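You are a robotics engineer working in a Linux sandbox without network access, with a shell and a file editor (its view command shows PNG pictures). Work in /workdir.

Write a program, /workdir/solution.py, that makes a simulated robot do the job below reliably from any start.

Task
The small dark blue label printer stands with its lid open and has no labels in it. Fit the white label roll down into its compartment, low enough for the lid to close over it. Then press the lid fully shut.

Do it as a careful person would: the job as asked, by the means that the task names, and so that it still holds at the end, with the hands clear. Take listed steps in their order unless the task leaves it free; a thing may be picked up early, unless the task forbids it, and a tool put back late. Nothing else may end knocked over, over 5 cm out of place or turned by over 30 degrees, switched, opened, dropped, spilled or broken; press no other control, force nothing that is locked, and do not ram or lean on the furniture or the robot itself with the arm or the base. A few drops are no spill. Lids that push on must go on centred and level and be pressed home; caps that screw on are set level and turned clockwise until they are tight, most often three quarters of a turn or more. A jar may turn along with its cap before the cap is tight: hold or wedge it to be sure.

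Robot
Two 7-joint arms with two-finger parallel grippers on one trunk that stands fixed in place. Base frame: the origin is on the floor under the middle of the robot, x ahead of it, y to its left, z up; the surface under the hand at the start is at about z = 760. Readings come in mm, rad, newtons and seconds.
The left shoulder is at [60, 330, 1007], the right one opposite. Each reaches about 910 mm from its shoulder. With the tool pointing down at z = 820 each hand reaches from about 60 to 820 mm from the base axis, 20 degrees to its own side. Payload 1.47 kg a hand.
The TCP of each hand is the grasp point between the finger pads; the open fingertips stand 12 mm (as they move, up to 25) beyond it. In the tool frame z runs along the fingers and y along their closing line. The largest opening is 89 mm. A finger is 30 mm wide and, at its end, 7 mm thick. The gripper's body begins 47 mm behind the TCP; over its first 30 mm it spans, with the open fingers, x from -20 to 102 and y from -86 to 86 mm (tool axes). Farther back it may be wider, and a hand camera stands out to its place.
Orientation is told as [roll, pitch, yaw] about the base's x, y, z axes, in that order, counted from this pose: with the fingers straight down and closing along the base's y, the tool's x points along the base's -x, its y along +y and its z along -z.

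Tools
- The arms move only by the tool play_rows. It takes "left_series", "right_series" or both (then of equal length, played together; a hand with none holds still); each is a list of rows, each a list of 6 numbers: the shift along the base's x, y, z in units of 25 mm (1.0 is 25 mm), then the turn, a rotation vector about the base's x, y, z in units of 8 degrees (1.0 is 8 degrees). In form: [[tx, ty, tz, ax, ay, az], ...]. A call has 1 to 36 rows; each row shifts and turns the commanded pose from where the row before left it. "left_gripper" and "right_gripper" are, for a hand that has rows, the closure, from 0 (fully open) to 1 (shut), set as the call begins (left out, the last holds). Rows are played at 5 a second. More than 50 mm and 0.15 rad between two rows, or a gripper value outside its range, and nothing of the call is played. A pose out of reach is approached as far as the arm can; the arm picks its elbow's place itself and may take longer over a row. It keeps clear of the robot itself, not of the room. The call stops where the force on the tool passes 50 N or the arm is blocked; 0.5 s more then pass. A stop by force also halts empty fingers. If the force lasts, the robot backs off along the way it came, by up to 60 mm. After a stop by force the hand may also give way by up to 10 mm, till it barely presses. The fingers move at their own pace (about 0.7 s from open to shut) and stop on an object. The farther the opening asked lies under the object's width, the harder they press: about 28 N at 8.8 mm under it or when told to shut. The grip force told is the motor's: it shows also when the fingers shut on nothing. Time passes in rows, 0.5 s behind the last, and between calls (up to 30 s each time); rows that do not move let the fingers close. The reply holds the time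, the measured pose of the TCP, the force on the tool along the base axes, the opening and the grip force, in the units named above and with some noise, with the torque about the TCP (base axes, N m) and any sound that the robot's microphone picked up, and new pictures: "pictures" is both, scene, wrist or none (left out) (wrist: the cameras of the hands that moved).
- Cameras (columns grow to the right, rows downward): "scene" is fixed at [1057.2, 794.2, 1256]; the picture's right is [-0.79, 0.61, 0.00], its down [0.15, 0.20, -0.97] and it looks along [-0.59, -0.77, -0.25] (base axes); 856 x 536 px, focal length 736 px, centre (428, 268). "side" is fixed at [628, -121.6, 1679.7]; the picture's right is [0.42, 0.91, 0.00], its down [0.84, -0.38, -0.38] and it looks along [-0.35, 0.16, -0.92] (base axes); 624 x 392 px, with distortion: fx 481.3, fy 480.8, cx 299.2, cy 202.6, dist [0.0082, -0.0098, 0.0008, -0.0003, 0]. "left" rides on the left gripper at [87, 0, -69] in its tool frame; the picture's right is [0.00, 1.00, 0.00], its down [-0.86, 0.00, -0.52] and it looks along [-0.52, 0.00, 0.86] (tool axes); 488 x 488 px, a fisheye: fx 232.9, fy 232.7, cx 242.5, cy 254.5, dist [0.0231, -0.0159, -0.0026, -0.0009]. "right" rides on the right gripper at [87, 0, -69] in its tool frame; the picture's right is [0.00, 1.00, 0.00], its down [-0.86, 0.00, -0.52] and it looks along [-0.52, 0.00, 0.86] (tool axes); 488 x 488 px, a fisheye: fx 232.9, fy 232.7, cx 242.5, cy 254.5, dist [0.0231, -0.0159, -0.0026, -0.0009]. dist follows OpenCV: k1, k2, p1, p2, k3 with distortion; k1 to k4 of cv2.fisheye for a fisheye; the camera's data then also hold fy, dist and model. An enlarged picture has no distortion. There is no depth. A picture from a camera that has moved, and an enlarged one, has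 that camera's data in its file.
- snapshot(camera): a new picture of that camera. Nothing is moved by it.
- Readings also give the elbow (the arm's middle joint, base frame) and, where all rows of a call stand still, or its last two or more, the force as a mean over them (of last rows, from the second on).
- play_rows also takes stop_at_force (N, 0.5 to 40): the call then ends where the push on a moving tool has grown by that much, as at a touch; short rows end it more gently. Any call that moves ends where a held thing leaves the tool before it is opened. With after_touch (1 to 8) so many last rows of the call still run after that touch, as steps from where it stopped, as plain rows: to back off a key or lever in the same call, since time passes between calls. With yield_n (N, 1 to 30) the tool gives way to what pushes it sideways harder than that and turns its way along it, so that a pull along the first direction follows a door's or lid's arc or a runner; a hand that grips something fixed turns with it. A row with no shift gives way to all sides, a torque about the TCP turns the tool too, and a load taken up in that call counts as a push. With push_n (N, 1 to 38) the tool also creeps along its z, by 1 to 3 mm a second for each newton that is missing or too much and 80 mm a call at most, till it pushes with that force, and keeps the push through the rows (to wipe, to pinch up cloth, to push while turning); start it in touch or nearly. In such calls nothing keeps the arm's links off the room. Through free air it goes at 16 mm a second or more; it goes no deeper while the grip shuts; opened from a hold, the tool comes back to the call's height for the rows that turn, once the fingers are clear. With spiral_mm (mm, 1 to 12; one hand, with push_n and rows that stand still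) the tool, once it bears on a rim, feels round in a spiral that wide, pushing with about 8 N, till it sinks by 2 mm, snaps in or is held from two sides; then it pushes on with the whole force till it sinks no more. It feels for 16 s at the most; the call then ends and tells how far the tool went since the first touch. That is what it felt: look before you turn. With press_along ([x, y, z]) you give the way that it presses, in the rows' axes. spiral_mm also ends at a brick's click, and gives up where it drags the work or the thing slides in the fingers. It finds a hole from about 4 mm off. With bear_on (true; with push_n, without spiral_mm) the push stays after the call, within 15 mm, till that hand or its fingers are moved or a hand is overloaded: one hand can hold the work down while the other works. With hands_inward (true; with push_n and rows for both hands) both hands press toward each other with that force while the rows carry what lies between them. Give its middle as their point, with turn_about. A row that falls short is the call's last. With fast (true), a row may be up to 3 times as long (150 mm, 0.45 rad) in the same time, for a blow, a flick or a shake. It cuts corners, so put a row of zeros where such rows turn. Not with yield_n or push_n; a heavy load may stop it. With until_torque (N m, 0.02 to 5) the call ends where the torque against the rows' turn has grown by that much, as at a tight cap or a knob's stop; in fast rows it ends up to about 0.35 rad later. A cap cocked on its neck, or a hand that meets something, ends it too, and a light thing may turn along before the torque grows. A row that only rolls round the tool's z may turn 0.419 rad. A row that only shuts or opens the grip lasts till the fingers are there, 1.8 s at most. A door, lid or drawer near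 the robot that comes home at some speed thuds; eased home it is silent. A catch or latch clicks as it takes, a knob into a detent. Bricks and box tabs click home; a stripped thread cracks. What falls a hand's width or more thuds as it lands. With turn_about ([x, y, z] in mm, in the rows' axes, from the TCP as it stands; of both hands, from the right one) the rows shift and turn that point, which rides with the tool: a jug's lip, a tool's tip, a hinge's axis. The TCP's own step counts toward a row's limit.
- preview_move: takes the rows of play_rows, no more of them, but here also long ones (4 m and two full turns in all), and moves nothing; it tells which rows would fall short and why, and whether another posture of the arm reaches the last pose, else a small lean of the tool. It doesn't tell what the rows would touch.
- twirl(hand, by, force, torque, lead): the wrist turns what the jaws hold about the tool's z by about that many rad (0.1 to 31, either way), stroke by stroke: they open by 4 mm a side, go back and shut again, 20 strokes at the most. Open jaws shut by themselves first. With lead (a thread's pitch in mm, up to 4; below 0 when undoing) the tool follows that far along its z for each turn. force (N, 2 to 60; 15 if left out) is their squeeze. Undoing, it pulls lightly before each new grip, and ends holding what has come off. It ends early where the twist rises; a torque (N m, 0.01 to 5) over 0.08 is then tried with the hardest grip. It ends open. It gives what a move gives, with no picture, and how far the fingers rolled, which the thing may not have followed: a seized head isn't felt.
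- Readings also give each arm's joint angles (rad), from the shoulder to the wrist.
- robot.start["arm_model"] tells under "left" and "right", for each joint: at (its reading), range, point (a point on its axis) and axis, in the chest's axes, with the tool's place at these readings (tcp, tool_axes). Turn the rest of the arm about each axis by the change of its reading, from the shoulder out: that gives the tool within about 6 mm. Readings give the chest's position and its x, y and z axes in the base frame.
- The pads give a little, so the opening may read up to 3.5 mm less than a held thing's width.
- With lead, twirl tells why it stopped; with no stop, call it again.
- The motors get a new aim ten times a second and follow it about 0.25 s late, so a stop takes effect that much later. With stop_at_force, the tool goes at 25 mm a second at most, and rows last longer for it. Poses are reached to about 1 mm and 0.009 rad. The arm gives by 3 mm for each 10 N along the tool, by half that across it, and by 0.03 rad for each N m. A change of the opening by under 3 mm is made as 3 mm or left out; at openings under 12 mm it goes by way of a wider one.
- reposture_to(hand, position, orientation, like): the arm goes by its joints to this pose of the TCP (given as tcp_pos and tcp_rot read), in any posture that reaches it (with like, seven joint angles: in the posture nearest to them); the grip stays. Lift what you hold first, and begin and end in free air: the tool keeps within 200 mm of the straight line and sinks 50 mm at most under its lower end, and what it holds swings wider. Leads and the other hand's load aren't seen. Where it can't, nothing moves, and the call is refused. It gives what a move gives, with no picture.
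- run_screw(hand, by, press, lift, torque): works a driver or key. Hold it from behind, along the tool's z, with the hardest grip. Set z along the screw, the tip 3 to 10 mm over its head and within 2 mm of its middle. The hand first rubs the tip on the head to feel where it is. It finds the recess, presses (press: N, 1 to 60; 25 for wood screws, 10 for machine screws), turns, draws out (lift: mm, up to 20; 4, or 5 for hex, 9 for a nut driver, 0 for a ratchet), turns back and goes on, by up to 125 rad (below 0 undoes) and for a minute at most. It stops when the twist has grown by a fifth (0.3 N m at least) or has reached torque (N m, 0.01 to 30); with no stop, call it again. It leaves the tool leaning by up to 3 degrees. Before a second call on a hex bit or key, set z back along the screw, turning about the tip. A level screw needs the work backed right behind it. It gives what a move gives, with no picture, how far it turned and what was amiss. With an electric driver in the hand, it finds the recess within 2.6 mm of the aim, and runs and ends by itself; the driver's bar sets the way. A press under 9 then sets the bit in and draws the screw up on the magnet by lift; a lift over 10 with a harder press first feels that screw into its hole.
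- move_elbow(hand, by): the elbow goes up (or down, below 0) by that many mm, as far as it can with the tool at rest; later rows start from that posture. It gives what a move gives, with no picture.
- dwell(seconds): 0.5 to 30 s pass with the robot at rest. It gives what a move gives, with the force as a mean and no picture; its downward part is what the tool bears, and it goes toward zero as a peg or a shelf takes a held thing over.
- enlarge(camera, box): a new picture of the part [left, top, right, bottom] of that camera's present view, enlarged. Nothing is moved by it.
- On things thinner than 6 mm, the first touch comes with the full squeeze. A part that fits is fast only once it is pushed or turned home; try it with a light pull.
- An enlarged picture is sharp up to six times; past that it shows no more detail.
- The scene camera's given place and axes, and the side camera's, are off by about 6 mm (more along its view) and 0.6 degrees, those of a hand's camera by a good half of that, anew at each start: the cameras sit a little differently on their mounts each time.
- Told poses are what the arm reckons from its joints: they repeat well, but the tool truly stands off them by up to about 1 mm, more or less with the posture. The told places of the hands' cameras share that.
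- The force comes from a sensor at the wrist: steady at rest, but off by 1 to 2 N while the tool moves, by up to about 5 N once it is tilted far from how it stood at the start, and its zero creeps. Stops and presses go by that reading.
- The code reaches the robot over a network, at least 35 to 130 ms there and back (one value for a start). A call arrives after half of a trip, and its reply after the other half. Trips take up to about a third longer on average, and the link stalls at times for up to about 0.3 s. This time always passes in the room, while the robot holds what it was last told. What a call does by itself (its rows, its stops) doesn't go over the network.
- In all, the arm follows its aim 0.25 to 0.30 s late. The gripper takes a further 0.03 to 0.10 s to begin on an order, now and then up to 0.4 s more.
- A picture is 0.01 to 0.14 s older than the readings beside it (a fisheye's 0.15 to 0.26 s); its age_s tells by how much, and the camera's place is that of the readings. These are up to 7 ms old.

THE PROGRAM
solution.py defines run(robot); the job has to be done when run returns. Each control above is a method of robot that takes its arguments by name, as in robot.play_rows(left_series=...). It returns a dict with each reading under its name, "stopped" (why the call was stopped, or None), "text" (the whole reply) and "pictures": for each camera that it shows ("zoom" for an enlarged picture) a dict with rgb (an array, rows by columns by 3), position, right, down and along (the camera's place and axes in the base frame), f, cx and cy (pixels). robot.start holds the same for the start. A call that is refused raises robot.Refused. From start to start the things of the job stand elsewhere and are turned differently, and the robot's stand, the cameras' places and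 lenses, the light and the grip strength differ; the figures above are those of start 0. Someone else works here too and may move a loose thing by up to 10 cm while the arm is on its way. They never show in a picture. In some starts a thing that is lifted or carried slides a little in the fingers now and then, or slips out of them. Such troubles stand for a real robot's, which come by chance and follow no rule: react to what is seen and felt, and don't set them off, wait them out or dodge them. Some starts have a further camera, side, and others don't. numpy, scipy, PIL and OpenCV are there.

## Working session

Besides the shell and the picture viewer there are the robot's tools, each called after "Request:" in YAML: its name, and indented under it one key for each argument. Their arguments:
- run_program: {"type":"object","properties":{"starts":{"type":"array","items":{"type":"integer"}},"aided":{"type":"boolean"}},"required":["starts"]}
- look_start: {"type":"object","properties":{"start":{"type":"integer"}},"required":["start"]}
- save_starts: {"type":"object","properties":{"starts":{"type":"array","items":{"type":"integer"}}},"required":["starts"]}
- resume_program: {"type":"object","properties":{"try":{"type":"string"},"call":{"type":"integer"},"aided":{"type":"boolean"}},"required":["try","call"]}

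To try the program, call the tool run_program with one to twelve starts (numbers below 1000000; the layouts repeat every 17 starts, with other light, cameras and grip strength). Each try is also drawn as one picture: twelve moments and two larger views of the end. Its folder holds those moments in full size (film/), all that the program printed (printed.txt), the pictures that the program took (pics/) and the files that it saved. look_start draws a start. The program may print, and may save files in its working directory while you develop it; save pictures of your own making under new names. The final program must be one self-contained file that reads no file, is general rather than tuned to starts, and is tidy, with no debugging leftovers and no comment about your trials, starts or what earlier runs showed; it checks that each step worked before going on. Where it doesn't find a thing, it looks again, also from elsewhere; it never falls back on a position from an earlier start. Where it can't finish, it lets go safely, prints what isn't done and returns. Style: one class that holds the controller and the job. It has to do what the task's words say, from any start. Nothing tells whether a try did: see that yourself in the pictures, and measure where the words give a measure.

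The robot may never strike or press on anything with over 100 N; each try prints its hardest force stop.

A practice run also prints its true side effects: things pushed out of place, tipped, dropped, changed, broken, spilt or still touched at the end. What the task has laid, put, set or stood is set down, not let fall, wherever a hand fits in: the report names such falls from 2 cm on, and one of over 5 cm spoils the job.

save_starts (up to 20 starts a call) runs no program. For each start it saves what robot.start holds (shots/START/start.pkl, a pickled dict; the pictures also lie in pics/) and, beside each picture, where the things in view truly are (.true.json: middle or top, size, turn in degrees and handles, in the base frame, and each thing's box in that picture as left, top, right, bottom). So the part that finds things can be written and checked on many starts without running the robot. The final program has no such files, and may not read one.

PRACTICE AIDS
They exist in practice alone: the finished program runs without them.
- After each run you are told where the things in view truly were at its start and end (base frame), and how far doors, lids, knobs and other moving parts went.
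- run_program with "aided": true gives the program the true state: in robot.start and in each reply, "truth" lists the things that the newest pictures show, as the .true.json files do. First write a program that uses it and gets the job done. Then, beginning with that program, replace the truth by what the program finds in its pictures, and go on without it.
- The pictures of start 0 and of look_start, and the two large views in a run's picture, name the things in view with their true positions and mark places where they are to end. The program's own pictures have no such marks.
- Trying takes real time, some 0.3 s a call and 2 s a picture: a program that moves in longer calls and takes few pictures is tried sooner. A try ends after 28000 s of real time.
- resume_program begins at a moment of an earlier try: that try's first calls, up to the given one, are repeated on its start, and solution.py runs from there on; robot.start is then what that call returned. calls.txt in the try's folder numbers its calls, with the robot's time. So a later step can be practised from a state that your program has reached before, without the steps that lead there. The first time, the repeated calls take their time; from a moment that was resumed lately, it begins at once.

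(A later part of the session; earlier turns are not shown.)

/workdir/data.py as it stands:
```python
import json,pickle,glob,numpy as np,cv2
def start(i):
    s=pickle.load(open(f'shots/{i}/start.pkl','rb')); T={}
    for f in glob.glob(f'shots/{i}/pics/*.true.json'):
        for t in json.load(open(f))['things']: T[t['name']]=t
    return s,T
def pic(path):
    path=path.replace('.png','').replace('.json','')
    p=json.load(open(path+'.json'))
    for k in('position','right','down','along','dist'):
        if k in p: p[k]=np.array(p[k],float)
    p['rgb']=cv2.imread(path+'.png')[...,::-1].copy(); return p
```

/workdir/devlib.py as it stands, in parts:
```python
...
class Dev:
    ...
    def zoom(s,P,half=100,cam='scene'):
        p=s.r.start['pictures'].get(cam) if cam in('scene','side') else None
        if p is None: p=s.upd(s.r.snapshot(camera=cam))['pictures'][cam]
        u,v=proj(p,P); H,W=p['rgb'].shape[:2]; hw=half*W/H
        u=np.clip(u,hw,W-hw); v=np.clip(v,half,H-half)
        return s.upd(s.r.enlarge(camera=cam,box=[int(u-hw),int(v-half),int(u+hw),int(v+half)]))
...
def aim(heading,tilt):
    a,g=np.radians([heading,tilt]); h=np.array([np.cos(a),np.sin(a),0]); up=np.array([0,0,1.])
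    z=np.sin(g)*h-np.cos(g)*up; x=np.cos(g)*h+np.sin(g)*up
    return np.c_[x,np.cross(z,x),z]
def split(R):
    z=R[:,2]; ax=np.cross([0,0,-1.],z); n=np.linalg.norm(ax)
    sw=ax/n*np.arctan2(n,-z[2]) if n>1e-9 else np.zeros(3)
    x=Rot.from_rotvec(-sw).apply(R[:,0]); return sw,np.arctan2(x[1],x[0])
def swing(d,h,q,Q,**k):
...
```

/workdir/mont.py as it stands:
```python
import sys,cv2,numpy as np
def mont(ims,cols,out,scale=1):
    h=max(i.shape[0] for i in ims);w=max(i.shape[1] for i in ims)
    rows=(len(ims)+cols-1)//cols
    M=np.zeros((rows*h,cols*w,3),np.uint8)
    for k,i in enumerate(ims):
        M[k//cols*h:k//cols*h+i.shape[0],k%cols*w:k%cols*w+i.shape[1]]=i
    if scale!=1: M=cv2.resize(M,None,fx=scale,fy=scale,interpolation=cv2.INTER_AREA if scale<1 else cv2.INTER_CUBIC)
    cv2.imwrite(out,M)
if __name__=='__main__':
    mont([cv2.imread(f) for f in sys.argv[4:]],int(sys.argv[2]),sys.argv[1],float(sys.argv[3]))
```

View /workdir/tmp/a.png

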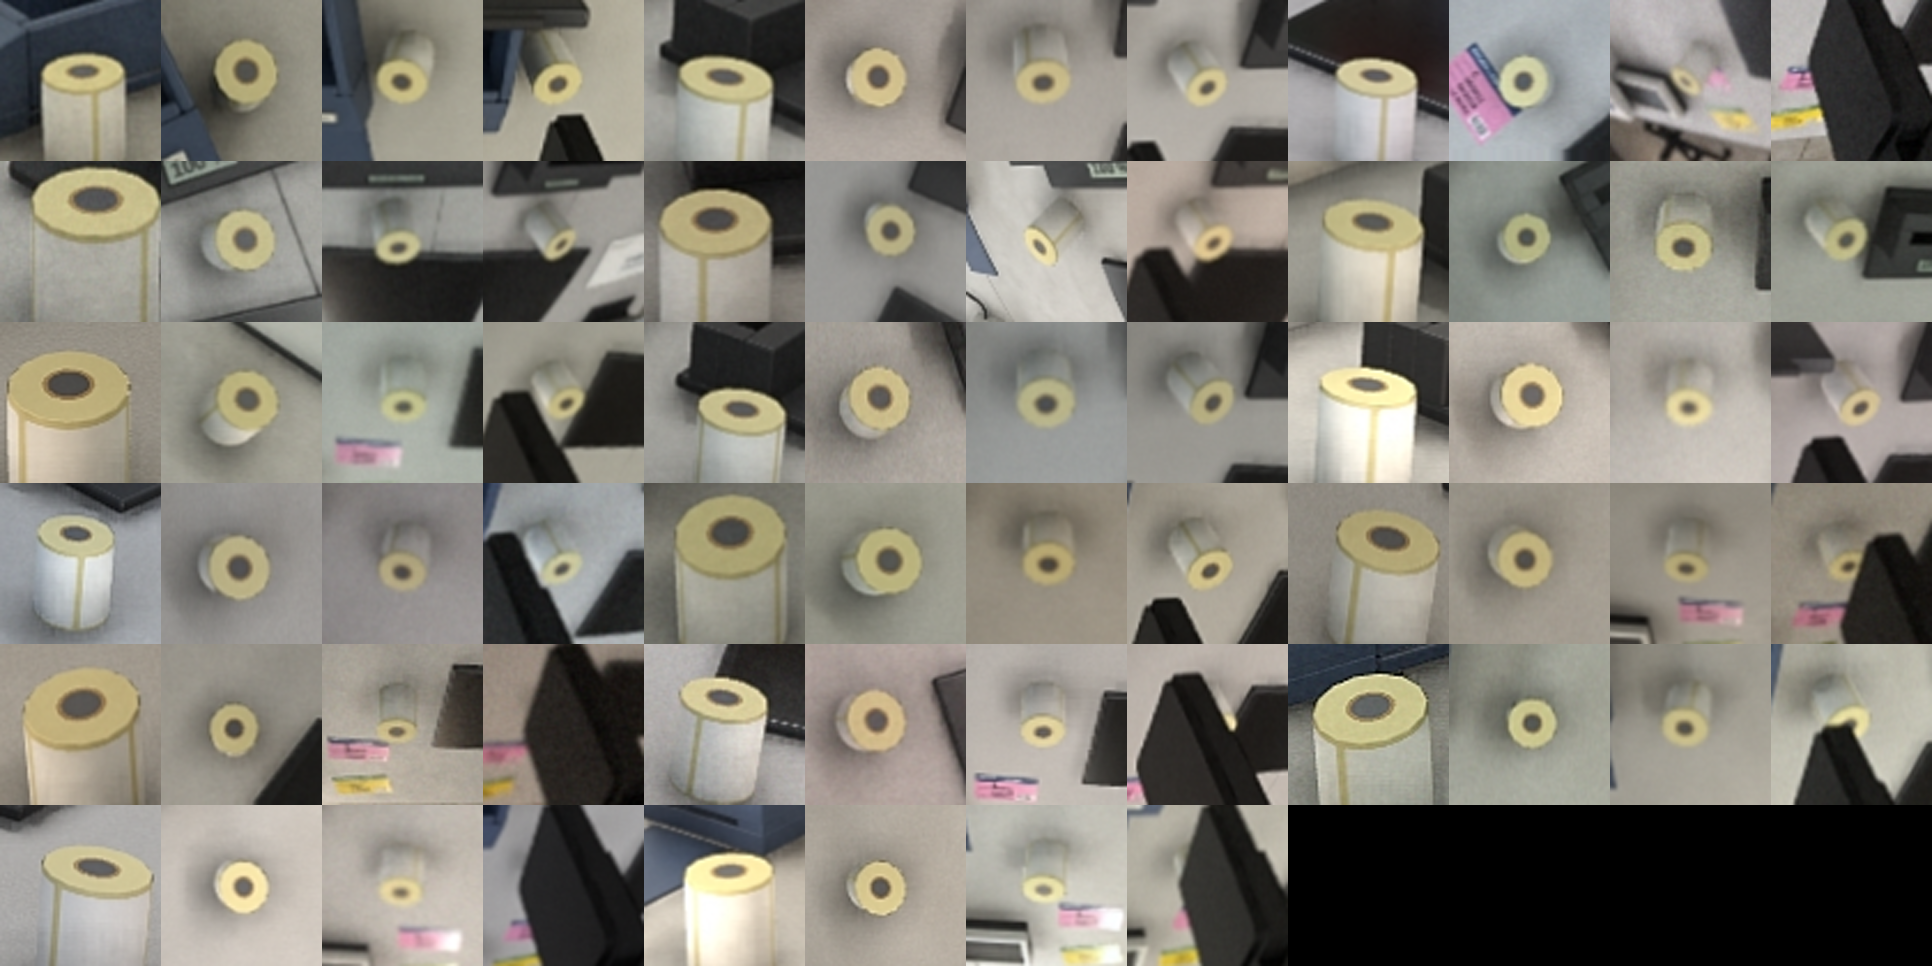

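```bash
cd /workdir; cat > exp.py <<'E'
def run(robot):
    np.set_printoptions(suppress=True)
    d=Dev(robot); h='left'
    bay=np.array(d.T['label printer roll bay']['top']); roll=np.array(d.T['label roll']['centre'])
    swing(d,'right',np.array([300,-330,1150.]),aim(140,0))
    az=np.degrees(np.arctan2(bay[1]-330,bay[0]-60)); look=np.array([-.517,0,.856])
    for hd,tilt,dist in ((-95,31,290),(0,50,310),(0,31,300),(70,31,290),(130,10,330)):
        R=aim(az+hd,tilt); p=bay+[45,0,50]-R@(look*dist+[87,0,-69])
        swing(d,h,p,R,still=2,pictures='wrist')
        robot.enlarge(camera=h,box=[162,174,322,334])
    R=aim(-90,0); p=np.array([650,-100,1000.]) 
    swing(d,h,np.array([640,0,1000.]),aim(-90,0),grip=48)
    d.zoom([640,0,1070],130)
E
cat devlib.py exp.py > solution.py
```

```text
(no output)
```

Request:
run_program:
  starts: [3,4,13]
  aided: true

```text
start 3: the program ran to its end; ended at 24 s after 13 calls; force stops 0; side effects: none; picture: runs/008_start3/film.png
truly, at the start (base frame, mm): label roll middle [685.0, 253.0, 788.0], turned 94.0 degrees; label printer roll bay top [563.0, -130.0, 775.0], turned 90.0 degrees; label printer cover middle [477.0, -130.0, 887.0], turned to 105.0 degrees (shut 0.0, open 105.0); card scanner plug middle [445.0, -310.0, 805.0], turned 90.0 degrees; copier plug middle [445.0, -480.0, 805.0], turned 90.0 degrees; label printer plug middle [445.0, 10.0, 805.0], turned 90.0 degrees; label printer middle [648.0, -130.0, 795.0], turned 90.0 degrees; label printer cord middle [481.0, -45.0, 768.0]; label printer print key middle [648.0, -115.0, 823.0], slid to -0.0 (shut 0.0, open 2.0); tablet dock plug middle [445.0, 380.0, 805.0], turned 90.0 degrees; tablet dock middle [580.0, 250.0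, 787.0], turned 90.0 degrees; tablet dock contact pins middle [560.0, 250.0, 774.0], slid to -0.0 (shut 0.0, open 3.0); tablet dock cord middle [488.0, 342.0, 767.0]
truly, at the end (base frame, mm): label roll middle [685.0, 253.0, 788.0], turned 94.0 degrees; label printer roll bay top [563.0, -130.0, 775.0], turned 90.0 degrees; label printer cover middle [477.0, -130.0, 887.0], turned to 105.0 degrees (shut 0.0, open 105.0); label printer print key middle [648.0, -115.0, 823.0], slid to -0.0 (shut 0.0, open 2.0); label printer middle [648.0, -130.0, 795.0], turned 90.0 degrees; label printer plug middle [445.0, 10.0, 805.0], turned 90.0 degrees; label printer cord middle [481.0, -45.0, 768.0]; tablet dock middle [580.0, 250.0, 787.0], turned 90.0 degrees; tablet dock contact pins middle [560.0, 250.0, 774.0], slid to -0.0 (shut 0.0, open 3.0); expired licence middle [920.0, 50.0, 760.0], turned 85.0 degrees; card scanner plug middle [445.0, -310.0, 805.0], turned 90.0 degrees; card scanner cord middle [687.0, -302.0, 764.0]; copier plug middle [445.0, -480.0, 805.0], turned 90.0 degrees; claims tablet middle [830.0, 280.0, 765.0], turned 174.0 degrees; card scanner scan key middle [978.0, -188.0, 823.0], slid to -0.0 (shut 0.0, open 2.0); card scanner middle [953.0, -190.0, 796.0], turned 90.0 degrees
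truly, parts that move: label printer cover turns from 0 (shut) to 105 (open) degrees: 105 at the start, 105 to 105 on the way, 105 at the end; label printer print key slides from 0 (shut) to 2 (open) mm: -0 at the start, -0 to -0 on the way, -0 at the end; tablet dock contact pins slides from 0 (shut) to 3 (open) mm: -0 at the start, -0 to -0 on the way, -0 at the end; card scanner scan key slides from 0 (shut) to 2 (open) mm: -0 at the start, -0 to -0 on the way, -0 at the end
 2.1 [299.4, -329.7, 1149.6] [  0.   0. -40.] F [0.2, 0.0, -0.1] w 88.8 0.1 | []
    joints [0.946, -0.906, -0.44, 2.105, -0.36, 1.874, -1.892]
 5.0 [576.0, -46.7, 1042.0] [-4.1 23.7 32.6] F [-0.1, 0.3, 0.0] w 88.8 0.1 | ['left hand out of reach, approached as far as the arm can: row 10 (row 10: the arm is stretched; short by 21.0 ']
    joints [0.492, 0.977, -0.124, 0.382, 0.52, 1.92, -1.997]
 10.4 [531.9, -59.0, 1006.4] [ -0.3  49.9 137.3] F [-0.2, 0.2, -0.2] w 88.8 0.0 | []
    joints [0.983, 0.098, -0.19, 2.201, 0.829, -0.038, -0.784]
 12.3 [579.6, -104.7, 1020.9] [  0.   31.2 137.6] F [-0.2, 0.0, 0.2] w 88.8 0.0 | []
    joints [1.152, 0.363, -0.529, 1.682, 0.353, 0.616, -0.272]
 16.3 [573.4, -148.0, 1010.9] [  -0.2   31.  -152.6] F [-0.1, 0.3, 0.2] w 88.8 0.0 | []
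    joints [1.297, 0.925, -0.859, 0.887, 0.143, 1.34, 1.216]
 18.2 [585.3, -124.2, 1023.4] [   5.3   21.4 -130.4] F [-0.1, 0.0, 0.0] w 88.8 0.0 | ['left hand out of reach, approached as far as the arm can: row 5 (row 5: the arm is stretched; short by 6.0 mm ']
    joints [1.004, 1.051, -0.735, 0.426, 0.258, 1.658, 1.515]
 23.4 [640.4, -0.7, 1000.8] [ 0.2  0.2 89.9] F [-0.3, 0.8, -0.1] w 48.5 0.0 | []
    joints [0.625, 0.833, -0.262, 0.74, 0.197, 1.587, -1.124]

start 4: the program ran to its end; ended at 34 s after 14 calls; force stops 0; side effects: none; picture: runs/008_start4/film.png
truly, at the start (base frame, mm): label roll middle [632.0, 190.0, 788.0], turned 97.0 degrees; label printer roll bay top [513.0, -80.0, 775.0], turned 90.0 degrees; label printer cover middle [427.0, -80.0, 887.0], turned to 105.0 degrees (shut 0.0, open 105.0); mail time stamp middle [540.0, 650.0, 830.0], turned 90.0 degrees; mail time stamp plug middle [395.0, 730.0, 805.0], turned 90.0 degrees; mail time stamp cord middle [425.0, 704.0, 770.0]; tablet dock plug middle [395.0, 430.0, 805.0], turned 90.0 degrees; card scanner plug middle [395.0, -260.0, 805.0], turned 90.0 degrees; tablet dock cord middle [438.0, 392.0, 767.0]; label printer plug middle [395.0, 60.0, 805.0], turned 90.0 degrees; label printer print key middle [598.0, -65.0, 823.0], slid to -0.0 (shut 0.0, open 2.0); label printer middle [598.0, -80.0, 795.0], turned 90.0 degrees; label printer cord middle [431.0, 5.0, 768.0]; letter middle [750.0, 630.0, 762.0], turned 93.0 degrees
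truly, at the end (base frame, mm): label roll middle [632.0, 190.0, 788.0], turned 97.0 degrees; label printer roll bay top [513.0, -80.0, 775.0], turned 90.0 degrees; label printer cover middle [427.0, -80.0, 887.0], turned to 105.0 degrees (shut 0.0, open 105.0); label printer print key middle [598.0, -65.0, 823.0], slid to -0.0 (shut 0.0, open 2.0); label printer middle [598.0, -80.0, 795.0], turned 90.0 degrees; label printer cord middle [431.0, 5.0, 768.0]; label printer plug middle [395.0, 60.0, 805.0], turned 90.0 degrees; card scanner cord middle [637.0, -252.0, 764.0]; expired licence middle [870.0, 100.0, 760.0], turned 85.0 degrees; card scanner scan key middle [928.0, -138.0, 823.0], slid to -0.0 (shut 0.0, open 2.0); card scanner plug middle [395.0, -260.0, 805.0], turned 90.0 degrees; card scanner middle [903.0, -140.0, 796.0], turned 90.0 degrees; copier plug middle [395.0, -430.0, 805.0], turned 90.0 degrees; tablet dock middle [530.0, 300.0, 787.0], turned 90.0 degrees; tablet dock contact pins middle [510.0, 300.0, 774.0], slid to -0.0 (shut 0.0, open 3.0); vehicle registration card middle [970.0, 100.0, 760.0], turned 98.0 degrees
truly, parts that move: label printer cover turns from 0 (shut) to 105 (open) degrees: 105 at the start, 105 to 105 on the way, 105 at the end; label printer print key slides from 0 (shut) to 2 (open) mm: -0 at the start, -0 to -0 on the way, -0 at the end; tablet dock contact pins slides from 0 (shut) to 3 (open) mm: -0 at the start, -0 to -0 on the way, -0 at the end; card scanner scan key slides from 0 (shut) to 2 (open) mm: -0 at the start, -0 to -0 on the way, -0 at the end
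 2.1 [299.8, -330.5, 1149.8] [  0.2   0.  -40.1] F [0.1, 0.0, 0.1] w 88.7 0.1 | []
    joints [0.724, -0.84, -0.36, 2.119, -0.272, 1.817, -2.032]
 13.4 [584.9, -52.8, 1009.1] [-0.4 31.  42.9] F [-0.7, -0.8, -0.1] w 88.7 0.0 | []
    joints [0.375, 1.082, 0.314, 0.344, 0.257, 1.876, -1.784]
 18.6 [482.4, -12.0, 1008.0] [  0.3  50.  137.7] F [0.4, -0.2, 0.3] w 88.7 0.1 | []
    joints [0.564, -0.113, 0.26, 2.403, 1.07, -0.045, -0.995]
 20.4 [529.6, -54.4, 1020.8] [  0.   30.9 137.8] F [0.2, -0.1, -0.1] w 88.7 0.0 | []
    joints [0.173, 0.103, 0.52, 1.993, -0.042, 0.52, -0.028]
 24.4 [523.9, -97.4, 1010.9] [   0.2   31.1 -152.1] F [0.9, 0.5, 1.0] w 88.7 0.0 | []
    joints [0.703, 0.466, 0.297, 1.405, -0.703, 1.29, 1.655]
 27.7 [560.0, -35.4, 1049.4] [  0.    9.8 -91.9] F [0.2, 0.3, 0.3] w 88.7 0.1 | []
    joints [0.611, 0.738, 0.18, 0.738, -0.255, 1.782, 2.25]
 33.5 [639.3, 0.3, 999.5] [-0.1  0.4 89.7] F [0.1, -0.1, 0.0] w 48.1 0.0 | []
    joints [0.243, 0.867, 0.661, 0.778, -0.483, 1.602, -0.887]

start 13: the program ran to its end; ended at 27 s after 13 calls; force stops 0; side effects: none; picture: runs/008_start13/film.png
truly, at the start (base frame, mm): label roll middle [695.0, 151.0, 788.0], turned 2.0 degrees; label printer roll bay top [513.0, -80.0, 775.0], turned 90.0 degrees; label printer cover middle [427.0, -80.0, 887.0], turned to 105.0 degrees (shut 0.0, open 105.0); card scanner plug middle [395.0, -260.0, 805.0], turned 90.0 degrees; label printer plug middle [395.0, 60.0, 805.0], turned 90.0 degrees; label printer middle [598.0, -80.0, 795.0], turned 90.0 degrees; label printer print key middle [598.0, -65.0, 823.0], slid to -0.0 (shut 0.0, open 2.0); label printer cord middle [431.0, 5.0, 768.0]; copier plug middle [395.0, -430.0, 805.0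], turned 90.0 degrees; tablet dock middle [530.0, 300.0, 787.0], turned 90.0 degrees; tablet dock contact pins middle [510.0, 300.0, 774.0], slid to -0.0 (shut 0.0, open 3.0); tablet dock plug middle [395.0, 430.0, 805.0], turned 90.0 degrees; card scanner cord middle [637.0, -252.0, 764.0]
truly, at the end (base frame, mm): label roll middle [695.0, 151.0, 788.0], turned 2.0 degrees; label printer roll bay top [513.0, -80.0, 775.0], turned 90.0 degrees; label printer cover middle [427.0, -80.0, 887.0], turned to 105.0 degrees (shut 0.0, open 105.0); label printer print key middle [598.0, -65.0, 823.0], slid to -0.0 (shut 0.0, open 2.0); label printer middle [598.0, -80.0, 795.0], turned 90.0 degrees; label printer cord middle [431.0, 5.0, 768.0]; label printer plug middle [395.0, 60.0, 805.0], turned 90.0 degrees; card scanner cord middle [637.0, -252.0, 764.0]; expired licence middle [870.0, 100.0, 760.0], turned 85.0 degrees; card scanner scan key middle [928.0, -138.0, 823.0], slid to -0.0 (shut 0.0, open 2.0); card scanner plug middle [395.0, -260.0, 805.0], turned 90.0 degrees; card scanner middle [903.0, -140.0, 796.0], turned 90.0 degrees; copier plug middle [395.0, -430.0, 805.0], turned 90.0 degrees; tablet dock middle [530.0, 300.0, 787.0], turned 90.0 degrees; tablet dock contact pins middle [510.0, 300.0, 774.0], slid to -0.0 (shut 0.0, open 3.0); vehicle registration card middle [970.0, 100.0, 760.0], turned 98.0 degrees
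truly, parts that move: label printer cover turns from 0 (shut) to 105 (open) degrees: 105 at the start, 105 to 105 on the way, 105 at the end; label printer print key slides from 0 (shut) to 2 (open) mm: -0 at the start, -0 to -0 on the way, -0 at the end; tablet dock contact pins slides from 0 (shut) to 3 (open) mm: -0 at the start, -0 to -0 on the way, -0 at the end; card scanner scan key slides from 0 (shut) to 2 (open) mm: -0 at the start, -0 to -0 on the way, -0 at the end
 2.1 [299.6, -331.0, 1150.2] [  0.2   0.2 -40.3] F [-0.4, -0.2, 0.2] w 88.8 0.1 | []
    joints [0.677, -0.826, -0.344, 2.117, -0.251, 1.812, -2.061]
 6.5 [584.9, -52.2, 1009.6] [-0.4 31.1 43. ] F [-0.1, 0.1, -0.1] w 88.8 0.1 | []
    joints [0.379, 1.075, 0.267, 0.353, 0.3, 1.876, -1.792]
 11.7 [481.6, -12.1, 1008.9] [  0.2  49.8 137.6] F [-0.1, -0.1, 0.1] w 88.8 0.1 | []
    joints [0.656, -0.12, 0.161, 2.421, 0.969, -0.051, -0.904]
 13.6 [529.9, -54.2, 1020.5] [ -0.2  31.2 137.7] F [0.0, 0.1, -0.2] w 88.8 0.1 | []
    joints [0.272, 0.096, 0.419, 1.998, -0.021, 0.511, -0.044]
 17.6 [523.8, -97.9, 1011.2] [   0.    30.8 -152. ] F [0.1, -0.2, -0.1] w 88.8 0.0 | []
    joints [0.759, 0.464, 0.22, 1.398, -0.663, 1.283, 1.635]
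 21.0 [560.1, -34.8, 1049.8] [  0.3  10.  -92.2] F [0.3, -0.1, -0.3] w 88.8 0.0 | []
    joints [0.642, 0.726, 0.11, 0.754, -0.215, 1.768, 2.227]
 26.7 [639.5, -0.1, 999.4] [-0.1  0.  90.1] F [0.1, -0.4, -0.1] w 48.0 0.0 | []
    joints [0.274, 0.862, 0.599, 0.766, -0.443, 1.602, -0.894]
```

```bash
cd /workdir; ls runs; cut -c1-200 runs/008*/printed.txt runs/009*/printed.txt; python3 mont.py tmp/a.png 5 0.8 $(for r in runs/008* runs/009* runs/010*; do ls $r/pics/*zoom.png | head -5; done); ls runs/010*/pics
```

```text
002_start13
003_start13
004_start13
005_start13
006_start13
007_start13
008_start13
008_start3
008_start4
 2.1 [299.6, -331.0, 1150.2] [  0.2   0.2 -40.3] F [-0.4, -0.2, 0.2] w 88.8 0.1 | []
    joints [0.677, -0.826, -0.344, 2.117, -0.251, 1.812, -2.061]
 6.5 [584.9, -52.2, 1009.6] [-0.4 31.1 43. ] F [-0.1, 0.1, -0.1] w 88.8 0.1 | []
    joints [0.379, 1.075, 0.267, 0.353, 0.3, 1.876, -1.792]
 11.7 [481.6, -12.1, 1008.9] [  0.2  49.8 137.6] F [-0.1, -0.1, 0.1] w 88.8 0.1 | []
    joints [0.656, -0.12, 0.161, 2.421, 0.969, -0.051, -0.904]
 13.6 [529.9, -54.2, 1020.5] [ -0.2  31.2 137.7] F [0.0, 0.1, -0.2] w 88.8 0.1 | []
    joints [0.272, 0.096, 0.419, 1.998, -0.021, 0.511, -0.044]
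 17.6 [523.8, -97.9, 1011.2] [   0.    30.8 -152. ] F [0.1, -0.2, -0.1] w 88.8 0.0 | []
    joints [0.759, 0.464, 0.22, 1.398, -0.663, 1.283, 1.635]
 21.0 [560.1, -34.8, 1049.8] [  0.3  10.  -92.2] F [0.3, -0.1, -0.3] w 88.8 0.0 | []
    joints [0.642, 0.726, 0.11, 0.754, -0.215, 1.768, 2.227]
 26.7 [639.5, -0.1, 999.4] [-0.1  0.  90.1] F [0.1, -0.4, -0.1] w 48.0 0.0 | []
    joints [0.274, 0.862, 0.599, 0.766, -0.443, 1.602, -0.894]
 2.1 [299.4, -329.7, 1149.6] [  0.   0. -40.] F [0.2, 0.0, -0.1] w 88.8 0.1 | []
    joints [0.946, -0.906, -0.44, 2.105, -0.36, 1.874, -1.892]
 5.0 [576.0, -46.7, 1042.0] [-4.1 23.7 32.6] F [-0.1, 0.3, 0.0] w 88.8 0.1 | ['left hand out of reach, approached as far as the arm can: row 10 (row 10: the arm is stretched; short by 21.0 ']
    joints [0.492, 0.977, -0.124, 0.382, 0.52, 1.92, -1.997]
 10.4 [531.9, -59.0, 1006.4] [ -0.3  49.9 137.3] F [-0.2, 0.2, -0.2] w 88.8 0.0 | []
    joints [0.983, 0.098, -0.19, 2.201, 0.829, -0.038, -0.784]
 12.3 [579.6, -104.7, 1020.9] [  0.   31.2 137.6] F [-0.2, 0.0, 0.2] w 88.8 0.0 | []
    joints [1.152, 0.363, -0.529, 1.682, 0.353, 0.616, -0.272]
 16.3 [573.4, -148.0, 1010.9] [  -0.2   31.  -152.6] F [-0.1, 0.3, 0.2] w 88.8 0.0 | []
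    joints [1.297, 0.925, -0.859, 0.887, 0.143, 1.34, 1.216]
 18.2 [585.3, -124.2, 1023.4] [   5.3   21.4 -130.4] F [-0.1, 0.0, 0.0] w 88.8 0.0 | ['left hand out of reach, approached as far as the arm can: row 5 (row 5: the arm is stretched; short by 6.0 mm ']
    joints [1.004, 1.051, -0.735, 0.426, 0.258, 1.658, 1.515]
 23.4 [640.4, -0.7, 1000.8] [ 0.2  0.2 89.9] F [-0.3, 0.8, -0.1] w 48.5 0.0 | []
    joints [0.625, 0.833, -0.262, 0.74, 0.197, 1.587, -1.124]
 2.1 [299.8, -330.5, 1149.8] [  0.2   0.  -40.1] F [0.1, 0.0, 0.1] w 88.7 0.1 | []
    joints [0.724, -0.84, -0.36, 2.119, -0.272, 1.817, -2.032]
 13.4 [584.9, -52.8, 1009.1] [-0.4 31.  42.9] F [-0.7, -0.8, -0.1] w 88.7 0.0 | []
    joints [0.375, 1.082, 0.314, 0.344, 0.257, 1.876, -1.784]
 18.6 [482.4, -12.0, 1008.0] [  0.3  50.  137.7] F [0.4, -0.2, 0.3] w 88.7 0.1 | []
    joints [0.564, -0.113, 0.26, 2.403, 1.07, -0.045, -0.995]
 20.4 [529.6, -54.4, 1020.8] [  0.   30.9 137.8] F [0.2, -0.1, -0.1] w 88.7 0.0 | []
    joints [0.173, 0.103, 0.52, 1.993, -0.042, 0.52, -0.028]
 24.4 [523.9, -97.4, 1010.9] [   0.2   31.1 -152.1] F [0.9, 0.5, 1.0] w 88.7 0.0 | []
    joints [0.703, 0.466, 0.297, 1.405, -0.703, 1.29, 1.655]
 27.7 [560.0, -35.4, 1049.4] [  0.    9.8 -91.9] F [0.2, 0.3, 0.3] w 88.7 0.1 | []
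    joints [0.611, 0.738, 0.18, 0.738, -0.255, 1.782, 2.25]
 33.5 [639.3, 0.3, 999.5] [-0.1  0.4 89.7] F [0.1, -0.1, 0.0] w 48.1 0.0 | []
    joints [0.243, 0.867, 0.661, 0.778, -0.483, 1.602, -0.887]cut: 'runs/009*/printed.txt': No such file or directory
ls: cannot access 'runs/009*/pics/*zoom.png': No such file or directory
ls: cannot access 'runs/010*/pics/*zoom.png': No such file or directory
ls: cannot access 'runs/010*/pics': No such file or directory
```

View /workdir/tmp/a.png

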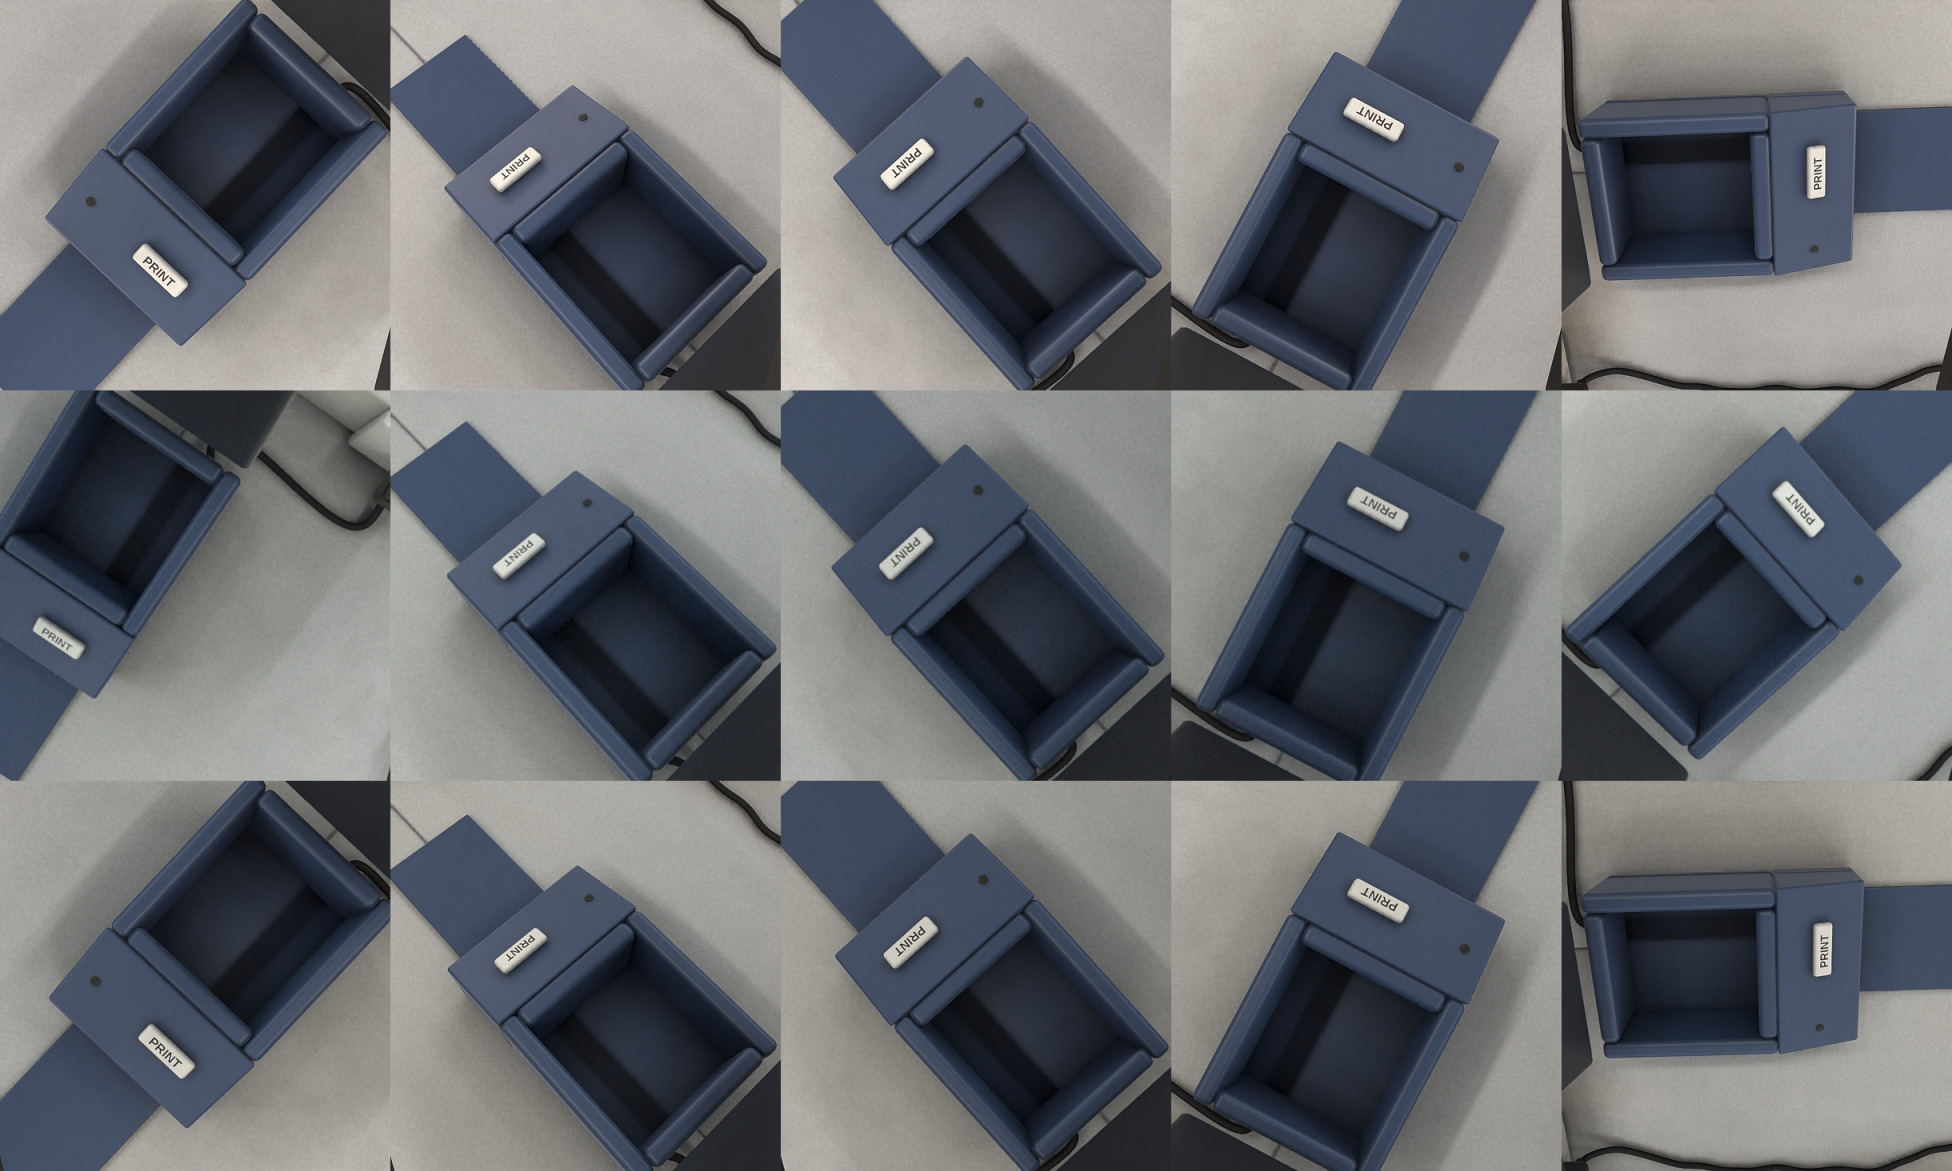

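```bash
cd /workdir; cat > calib.py <<'E'
import glob,itertools,numpy as np,cv2
from scipy.optimize import least_squares
from scipy.spatial.transform import Rotation as Rot
from scipy.ndimage import map_coordinates
from data import pic
from mont import mont
np.set_printoptions(precision=2,suppress=True,linewidth=160)
def box(x,y,z): return np.array(list(itertools.product(x,y,z)),float)
names='xr hw r xf xn zn zf hwf thw xt tz'.split()
g0=np.array([-57.5,55,3,57.5,112,52,70,55,35,227.5,2])
def parts(g):
    xr,hw,r,xf,xn,zn,zf,hwf,thw,xt,tz=g
    a=box((xr+r,xf-r),(-hw+r,hw-r),(r,70-r))
    b=box((xf+1,xn-1),(-hwf+1,hwf-1),(1,zf-1)); b[(b[:,0]>xf+5)&(b[:,2]>5),2]=zn-1
    return [(a,r),(b,1),(box((xn,xt),(-thw,thw),(0,tz)),0)]
def cam(p,m):
    A=np.c_[p['right'],p['down'],p['along']]
    return p['position']+A@m[:3],A@Rot.from_rotvec(np.radians(m[3:])).as_matrix()
def proj(p,m,P):
    c,A=cam(p,m); d=(P-c)@A; return d[:,:2]/d[:,2:]*p['f']+[p['cx'],p['cy']]
def world(P,q): return Rot.from_euler('z',q[3],degrees=True).apply(P)+q[:3]
def samples(p,m,q,g):
    eye=cam(p,m)[0]; S=[]; cones=[]
    for k,(C,r) in enumerate(parts(g)):
        C=world(C,q); cone=[]
        for i,j in itertools.permutations(range(8),2):
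            n=np.cross(C[i]-eye,C[j]-eye); n/=np.linalg.norm(n)
            if ((C-eye)@n).max()<1e-6:
                L=np.linalg.norm(C[i]-C[j]); cone.append(n)
                for t in np.arange(4,L-4,3.): S.append((k,i,j,t/L,*n))
        cones.append((np.array(cone),r))
    S=np.array(S); P=pts(S,q,g); keep=np.ones(len(S),bool)
    for k,(N,r) in enumerate(cones): keep&=(S[:,0]==k)|(((P-eye)@N.T).max(1)>r+2)
    return S[keep]
def pts(S,q,g):
    pa=parts(g); C=np.array([world(c,q) for c,r in pa]); r=np.array([r for c,r in pa]); k,i,j=S[:,:3].astype(int).T; t=S[:,3:4]
    return C[k,i]*(1-t)+C[k,j]*t+S[:,4:]*r[k,None]
def match(p,m,q,g,reach):
    S=samples(p,m,q,g); P=pts(S,q,g); u=proj(p,m,P); n=proj(p,m,P+S[:,4:])-u
    e=proj(p,m,P+np.cross(S[:,4:],P-cam(p,m)[0])/300)-u; e/=np.linalg.norm(e,axis=1)[:,None]; n-=e*(n*e).sum(1)[:,None]
    sc=np.linalg.norm(n,axis=1); n/=sc[:,None]
    t=np.arange(-reach*2-4,reach*2+4.1,.5); X=u[:,None]+n[:,None]*t[None,:,None]
    im=cv2.GaussianBlur(p['rgb'].astype(np.float32),(0,0),.8)
    V=cv2.remap(im,(X-.5).astype(np.float32),None,cv2.INTER_LINEAR,borderValue=0)
    L=V.mean(2); B=np.log((V[...,2]+5)/(V[...,0]+5)); k=7
    G=(L[:,k+1:-k+1]-L[:,k-1:-k-1])*((B[:,:-2*k]-B[:,2*k:]>.2)&(L[:,2*k:]>1.25*L[:,:-2*k]))
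    j=G.argmax(1).clip(1,G.shape[1]-2); I=np.arange(len(G)); a,b,c=G[I,j-1],G[I,j],G[I,j+1]
    ok=(a>0)&(c>0)&(b>=a)&(b>=c); off=t[k+j]+.5*(a-c)/(2*(a-2*b+c)-1e-9)
    return S[ok],(u+n*off[:,None])[ok],n[ok],sc[ok]
sets=[('008_start3',[563,-130]),('008_start4',[513,-80]),('008_start13',[513,-80])]
V=[[pic(f) for f in sorted(glob.glob(f'runs/{r}/pics/*zoom.png'))[:5]] for r,_ in sets]
x=np.r_[g0,np.concatenate([np.r_[b,760,0,np.zeros(6)] for _,b in sets])]; x0=x.copy()
sig=np.r_[.3,3,2,2,5,5,3,3,5,10,2,np.tile([3,3,.3,1,3.5,3.5,5,.35,.35,.35],3)]
for reach in(12,5,2,2):
    g=x[:11]; M=[[match(p,x[15+10*s:21+10*s],x[11+10*s:15+10*s],g,reach) for p in V[s]] for s in range(3)]
    def res(x):
        r=[((proj(p,x[15+10*s:21+10*s],pts(S,x[11+10*s:15+10*s],x[:11]))-u)*n).sum(1)/sc for s in range(3) for p,(S,u,n,sc) in zip(V[s],M[s])]
        return np.r_[np.concatenate(r),(x-x0)/sig]
    o=least_squares(res,x,loss='soft_l1',f_scale=.5); x=o.x; print(len(o.fun),np.median(abs(o.fun)))
print(dict(zip(names,x[:11].round(2).tolist()))); print(x[11:].reshape(3,10))
np.save('tmp/calib.npy',x)
# rectified top views at the rim
ims=[]
for s,k in((2,2),(2,3),(0,2)):
    p=V[s][k]; X,Y=np.meshgrid(np.arange(-70,125,.2),np.arange(-65,65,.2))
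    u=proj(p,x[15+10*s:21+10*s],world(np.c_[X.ravel(),Y.ravel(),np.full(X.size,68.5)],x[11+10*s:15+10*s])).reshape(*X.shape,2)
    im=cv2.remap(p['rgb'][...,::-1].copy(),(u-.5).astype(np.float32),None,cv2.INTER_CUBIC); im=cv2.convertScaleAbs(im,alpha=1.7)
    for a in range(-60,121,10): cv2.line(im,((a+70)*5,315),((a+70)*5,335),(0,255,255)); cv2.putText(im,str(a),((a+70)*5-10,350),0,.4,(0,255,255))
    for a in range(-60,61,10): cv2.line(im,(340,(a+65)*5),(360,(a+65)*5),(0,255,255))
    ims.append(im)
mont(ims[:2],2,'tmp/a.png')
E
python3 calib.py
```

```text
2427 0.17643394601496878
2446 0.17862045192956214
2428 0.17395778217195085
2410 0.1664273753449112
{'xr': -57.47, 'hw': 54.58, 'r': 3.91, 'xf': 58.05, 'xn': 111.79, 'zn': 51.54, 'zf': 68.18, 'hwf': 54.73, 'thw': 40.26, 'xt': 228.4, 'tz': 0.4}
[[ 566.7  -131.28  757.36    0.95   -0.13    1.07    4.16    0.42    0.36   -1.05]
 [ 514.9   -77.61  760.29   -0.58   -1.82    0.2     2.39    0.18    0.23    0.37]
 [ 516.17  -79.85  761.9    -0.02    2.96   -0.3    -3.9     0.2    -0.11   -0.05]]
```

View /workdir/tmp/a.png

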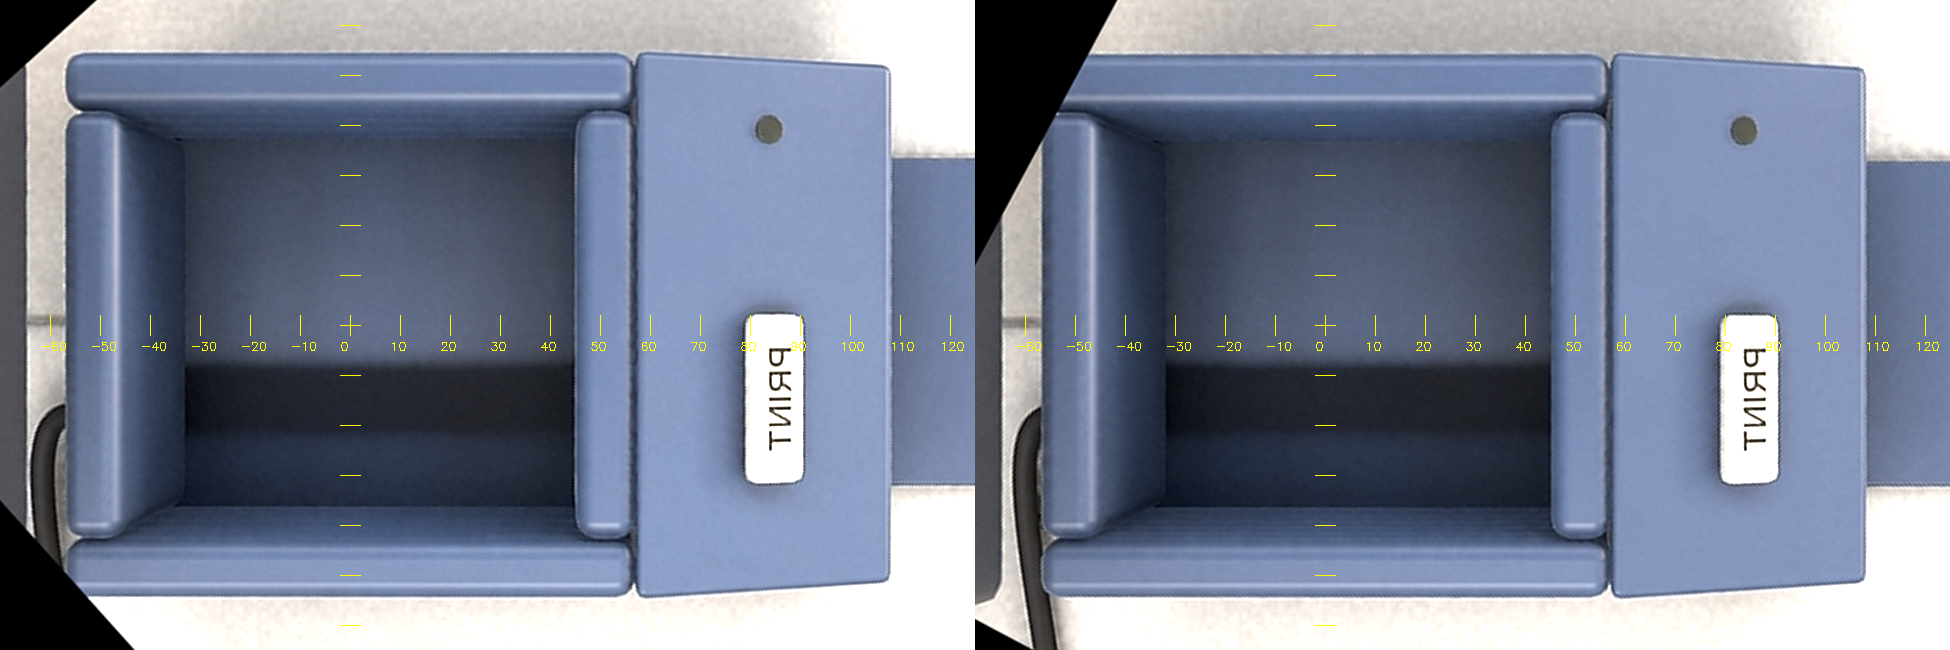

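```bash
cd /workdir; python3 mont.py tmp/b.png 2 1 $(ls runs/008_start13/pics/*zoom.png | tail -1) $(ls runs/005_start13/pics/*zoom.png | tail -1)
```

```text
(no output)
```

View /workdir/tmp/b.png

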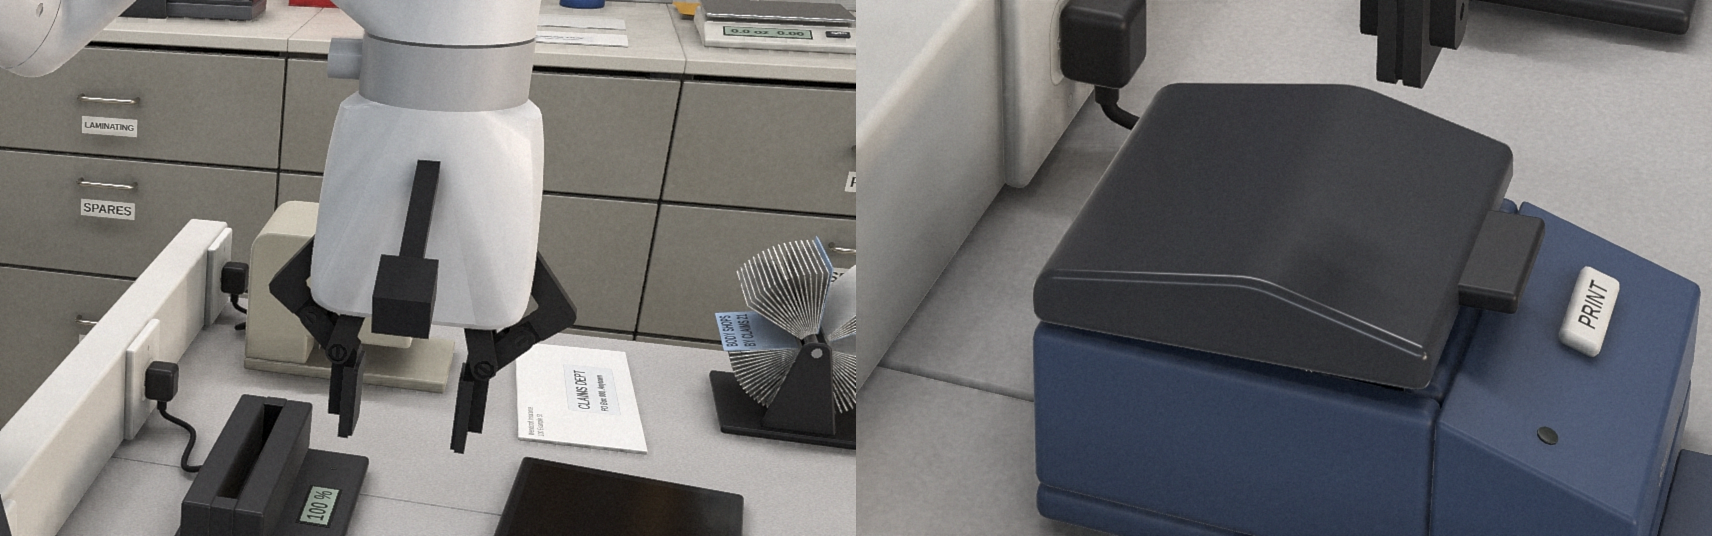

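```bash
cd /workdir; python3 - <<'E'
src=open('calib.py').read().split("x=np.r_[g0")[0]; exec(src)
x=np.load('tmp/calib.npy'); g=x[:11]
for s in range(3):
    print(sets[s])
    for p in V[s]:
        m=x[15+10*s:21+10*s]; q=x[11+10*s:15+10*s]
        S,u,n,sc=match(p,m,q,g,3); tr=np.r_[sets[s][1],760,0]
        o=least_squares(lambda q:((proj(p,np.zeros(6),pts(S,q,g))-u)*n).sum(1)/sc,q,loss='soft_l1',f_scale=.5)
        o2=least_squares(lambda q:((proj(p,m,pts(S,q,g))-u)*n).sum(1)/sc,q,loss='soft_l1',f_scale=.5)
        o3=least_squares(lambda m:((proj(p,m,pts(S,tr,g))-u)*n).sum(1)/sc,m,loss='soft_l1',f_scale=.5)
        A=np.c_[p['right'],p['down'],p['along']]; e=o.x-tr
        print(len(S),'err',e,'in cam',e[:3]@A,'%.2f'%np.median(abs(o.fun)),'| cal',o2.x-q,'| 6dof',o3.x,'%.2f'%np.median(abs(o3.fun)))
E
```

```text
('008_start3', [563, -130])
122 err [ 4.09 -2.01  2.26 -0.05] in cam [-4.1  2.5 -1.7] 0.07 | cal [ 0.03 -0.12  0.37  0.09] | 6dof [-1.37 -7.44  1.5  -0.81  0.87  0.26] 0.08
217 err [3.72 2.25 0.07 0.49] in cam [-4.18 -1.17  0.34] 0.32 | cal [ 0.62 -0.76 -1.32  0.32] | 6dof [ 4.72 -5.03 -1.14 -0.95 -0.05  0.81] 0.20
148 err [3.37 1.44 1.85 0.04] in cam [-3.34 -1.51 -1.85] 0.08 | cal [-0.63 -0.24  0.41 -0.03] | 6dof [ 5.62  2.33  2.04  0.13 -0.39  0.12] 0.05
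130 err [ 1.44  0.77  1.04 -0.17] in cam [-0.02 -1.63 -1.04] 0.08 | cal [-0.2   0.17 -0.3  -0.09] | 6dof [ 0.33  3.92  1.08  0.42 -0.09 -0.08] 0.06
190 err [ 1.94  0.75  2.23 -0.31] in cam [ 1.11 -1.48 -2.42] 0.21 | cal [ 0.28  0.28  0.8  -0.16] | 6dof [-5.03  2.52  2.33  0.22  0.65 -0.3 ] 0.17
('008_start4', [513, -80])
141 err [ 2.28  3.14  2.95 -0.21] in cam [ 0.72  3.82 -2.95] 0.05 | cal [ 0.18  0.09  0.25 -0.  ] | 6dof [-1.06 -4.72  2.93 -0.19  0.08 -0.15] 0.04
218 err [0.46 1.53 1.02 0.23] in cam [-1.43  0.33 -1.19] 0.38 | cal [ 0.11 -1.13 -1.08  0.31] | 6dof [ 0.29 -6.82 -0.2  -0.99  0.18  0.48] 0.24
152 err [ 1.37  2.04  2.85 -0.11] in cam [-2.43  0.37 -2.85] 0.05 | cal [ 0.41 -0.14  0.2   0.  ] | 6dof [ 2.26  1.08  2.99  0.24  0.03 -0.16] 0.05
135 err [ 1.3   1.27  2.92 -0.14] in cam [-0.51 -1.74 -2.93] 0.08 | cal [-0.13  0.04  0.31  0.03] | 6dof [-1.64  3.58  3.04  0.34  0.37 -0.19] 0.05
161 err [ 2.05  1.99  2.59 -0.28] in cam [ 1.98 -0.98 -3.16] 0.08 | cal [-0.12 -0.05 -0.2  -0.05] | 6dof [-3.94  3.7   3.19  0.46  0.32 -0.15] 0.07
('008_start13', [513, -80])
138 err [ 5.87 -0.65 -1.91  0.04] in cam [-4.48  3.83  1.95] 0.06 | cal [ 0.08 -0.01  0.14  0.04] | 6dof [ 5.89 -4.16 -1.87 -0.05 -0.25 -0.01] 0.03
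204 err [ 4.56  1.38 -3.25  0.12] in cam [-4.11 -1.26  3.85] 0.25 | cal [-0.03 -0.47 -0.42  0.17] | 6dof [ 5.86 -3.1  -4.07 -0.67 -0.27  0.37] 0.15
149 err [ 3.76  2.82 -1.57 -0.1 ] in cam [-4.61 -0.9   1.59] 0.08 | cal [ 0.14 -0.07  0.57 -0.03] | 6dof [ 6.88  2.15 -1.29  0.19 -0.4  -0.03] 0.04
136 err [ 1.02  1.75 -1.74 -0.12] in cam [-1.07 -1.73  1.73] 0.07 | cal [0.2  0.11 0.21 0.  ] | 6dof [ 1.03  2.75 -1.75  0.19 -0.01 -0.1 ] 0.06
169 err [ 0.8  -2.63 -1.55 -0.21] in cam [0.89 1.86 2.39] 0.12 | cal [-0.06 -0.08 -0.35 -0.09] | 6dof [ 1.52  0.58 -2.4   0.4  -0.37 -0.12] 0.07
```

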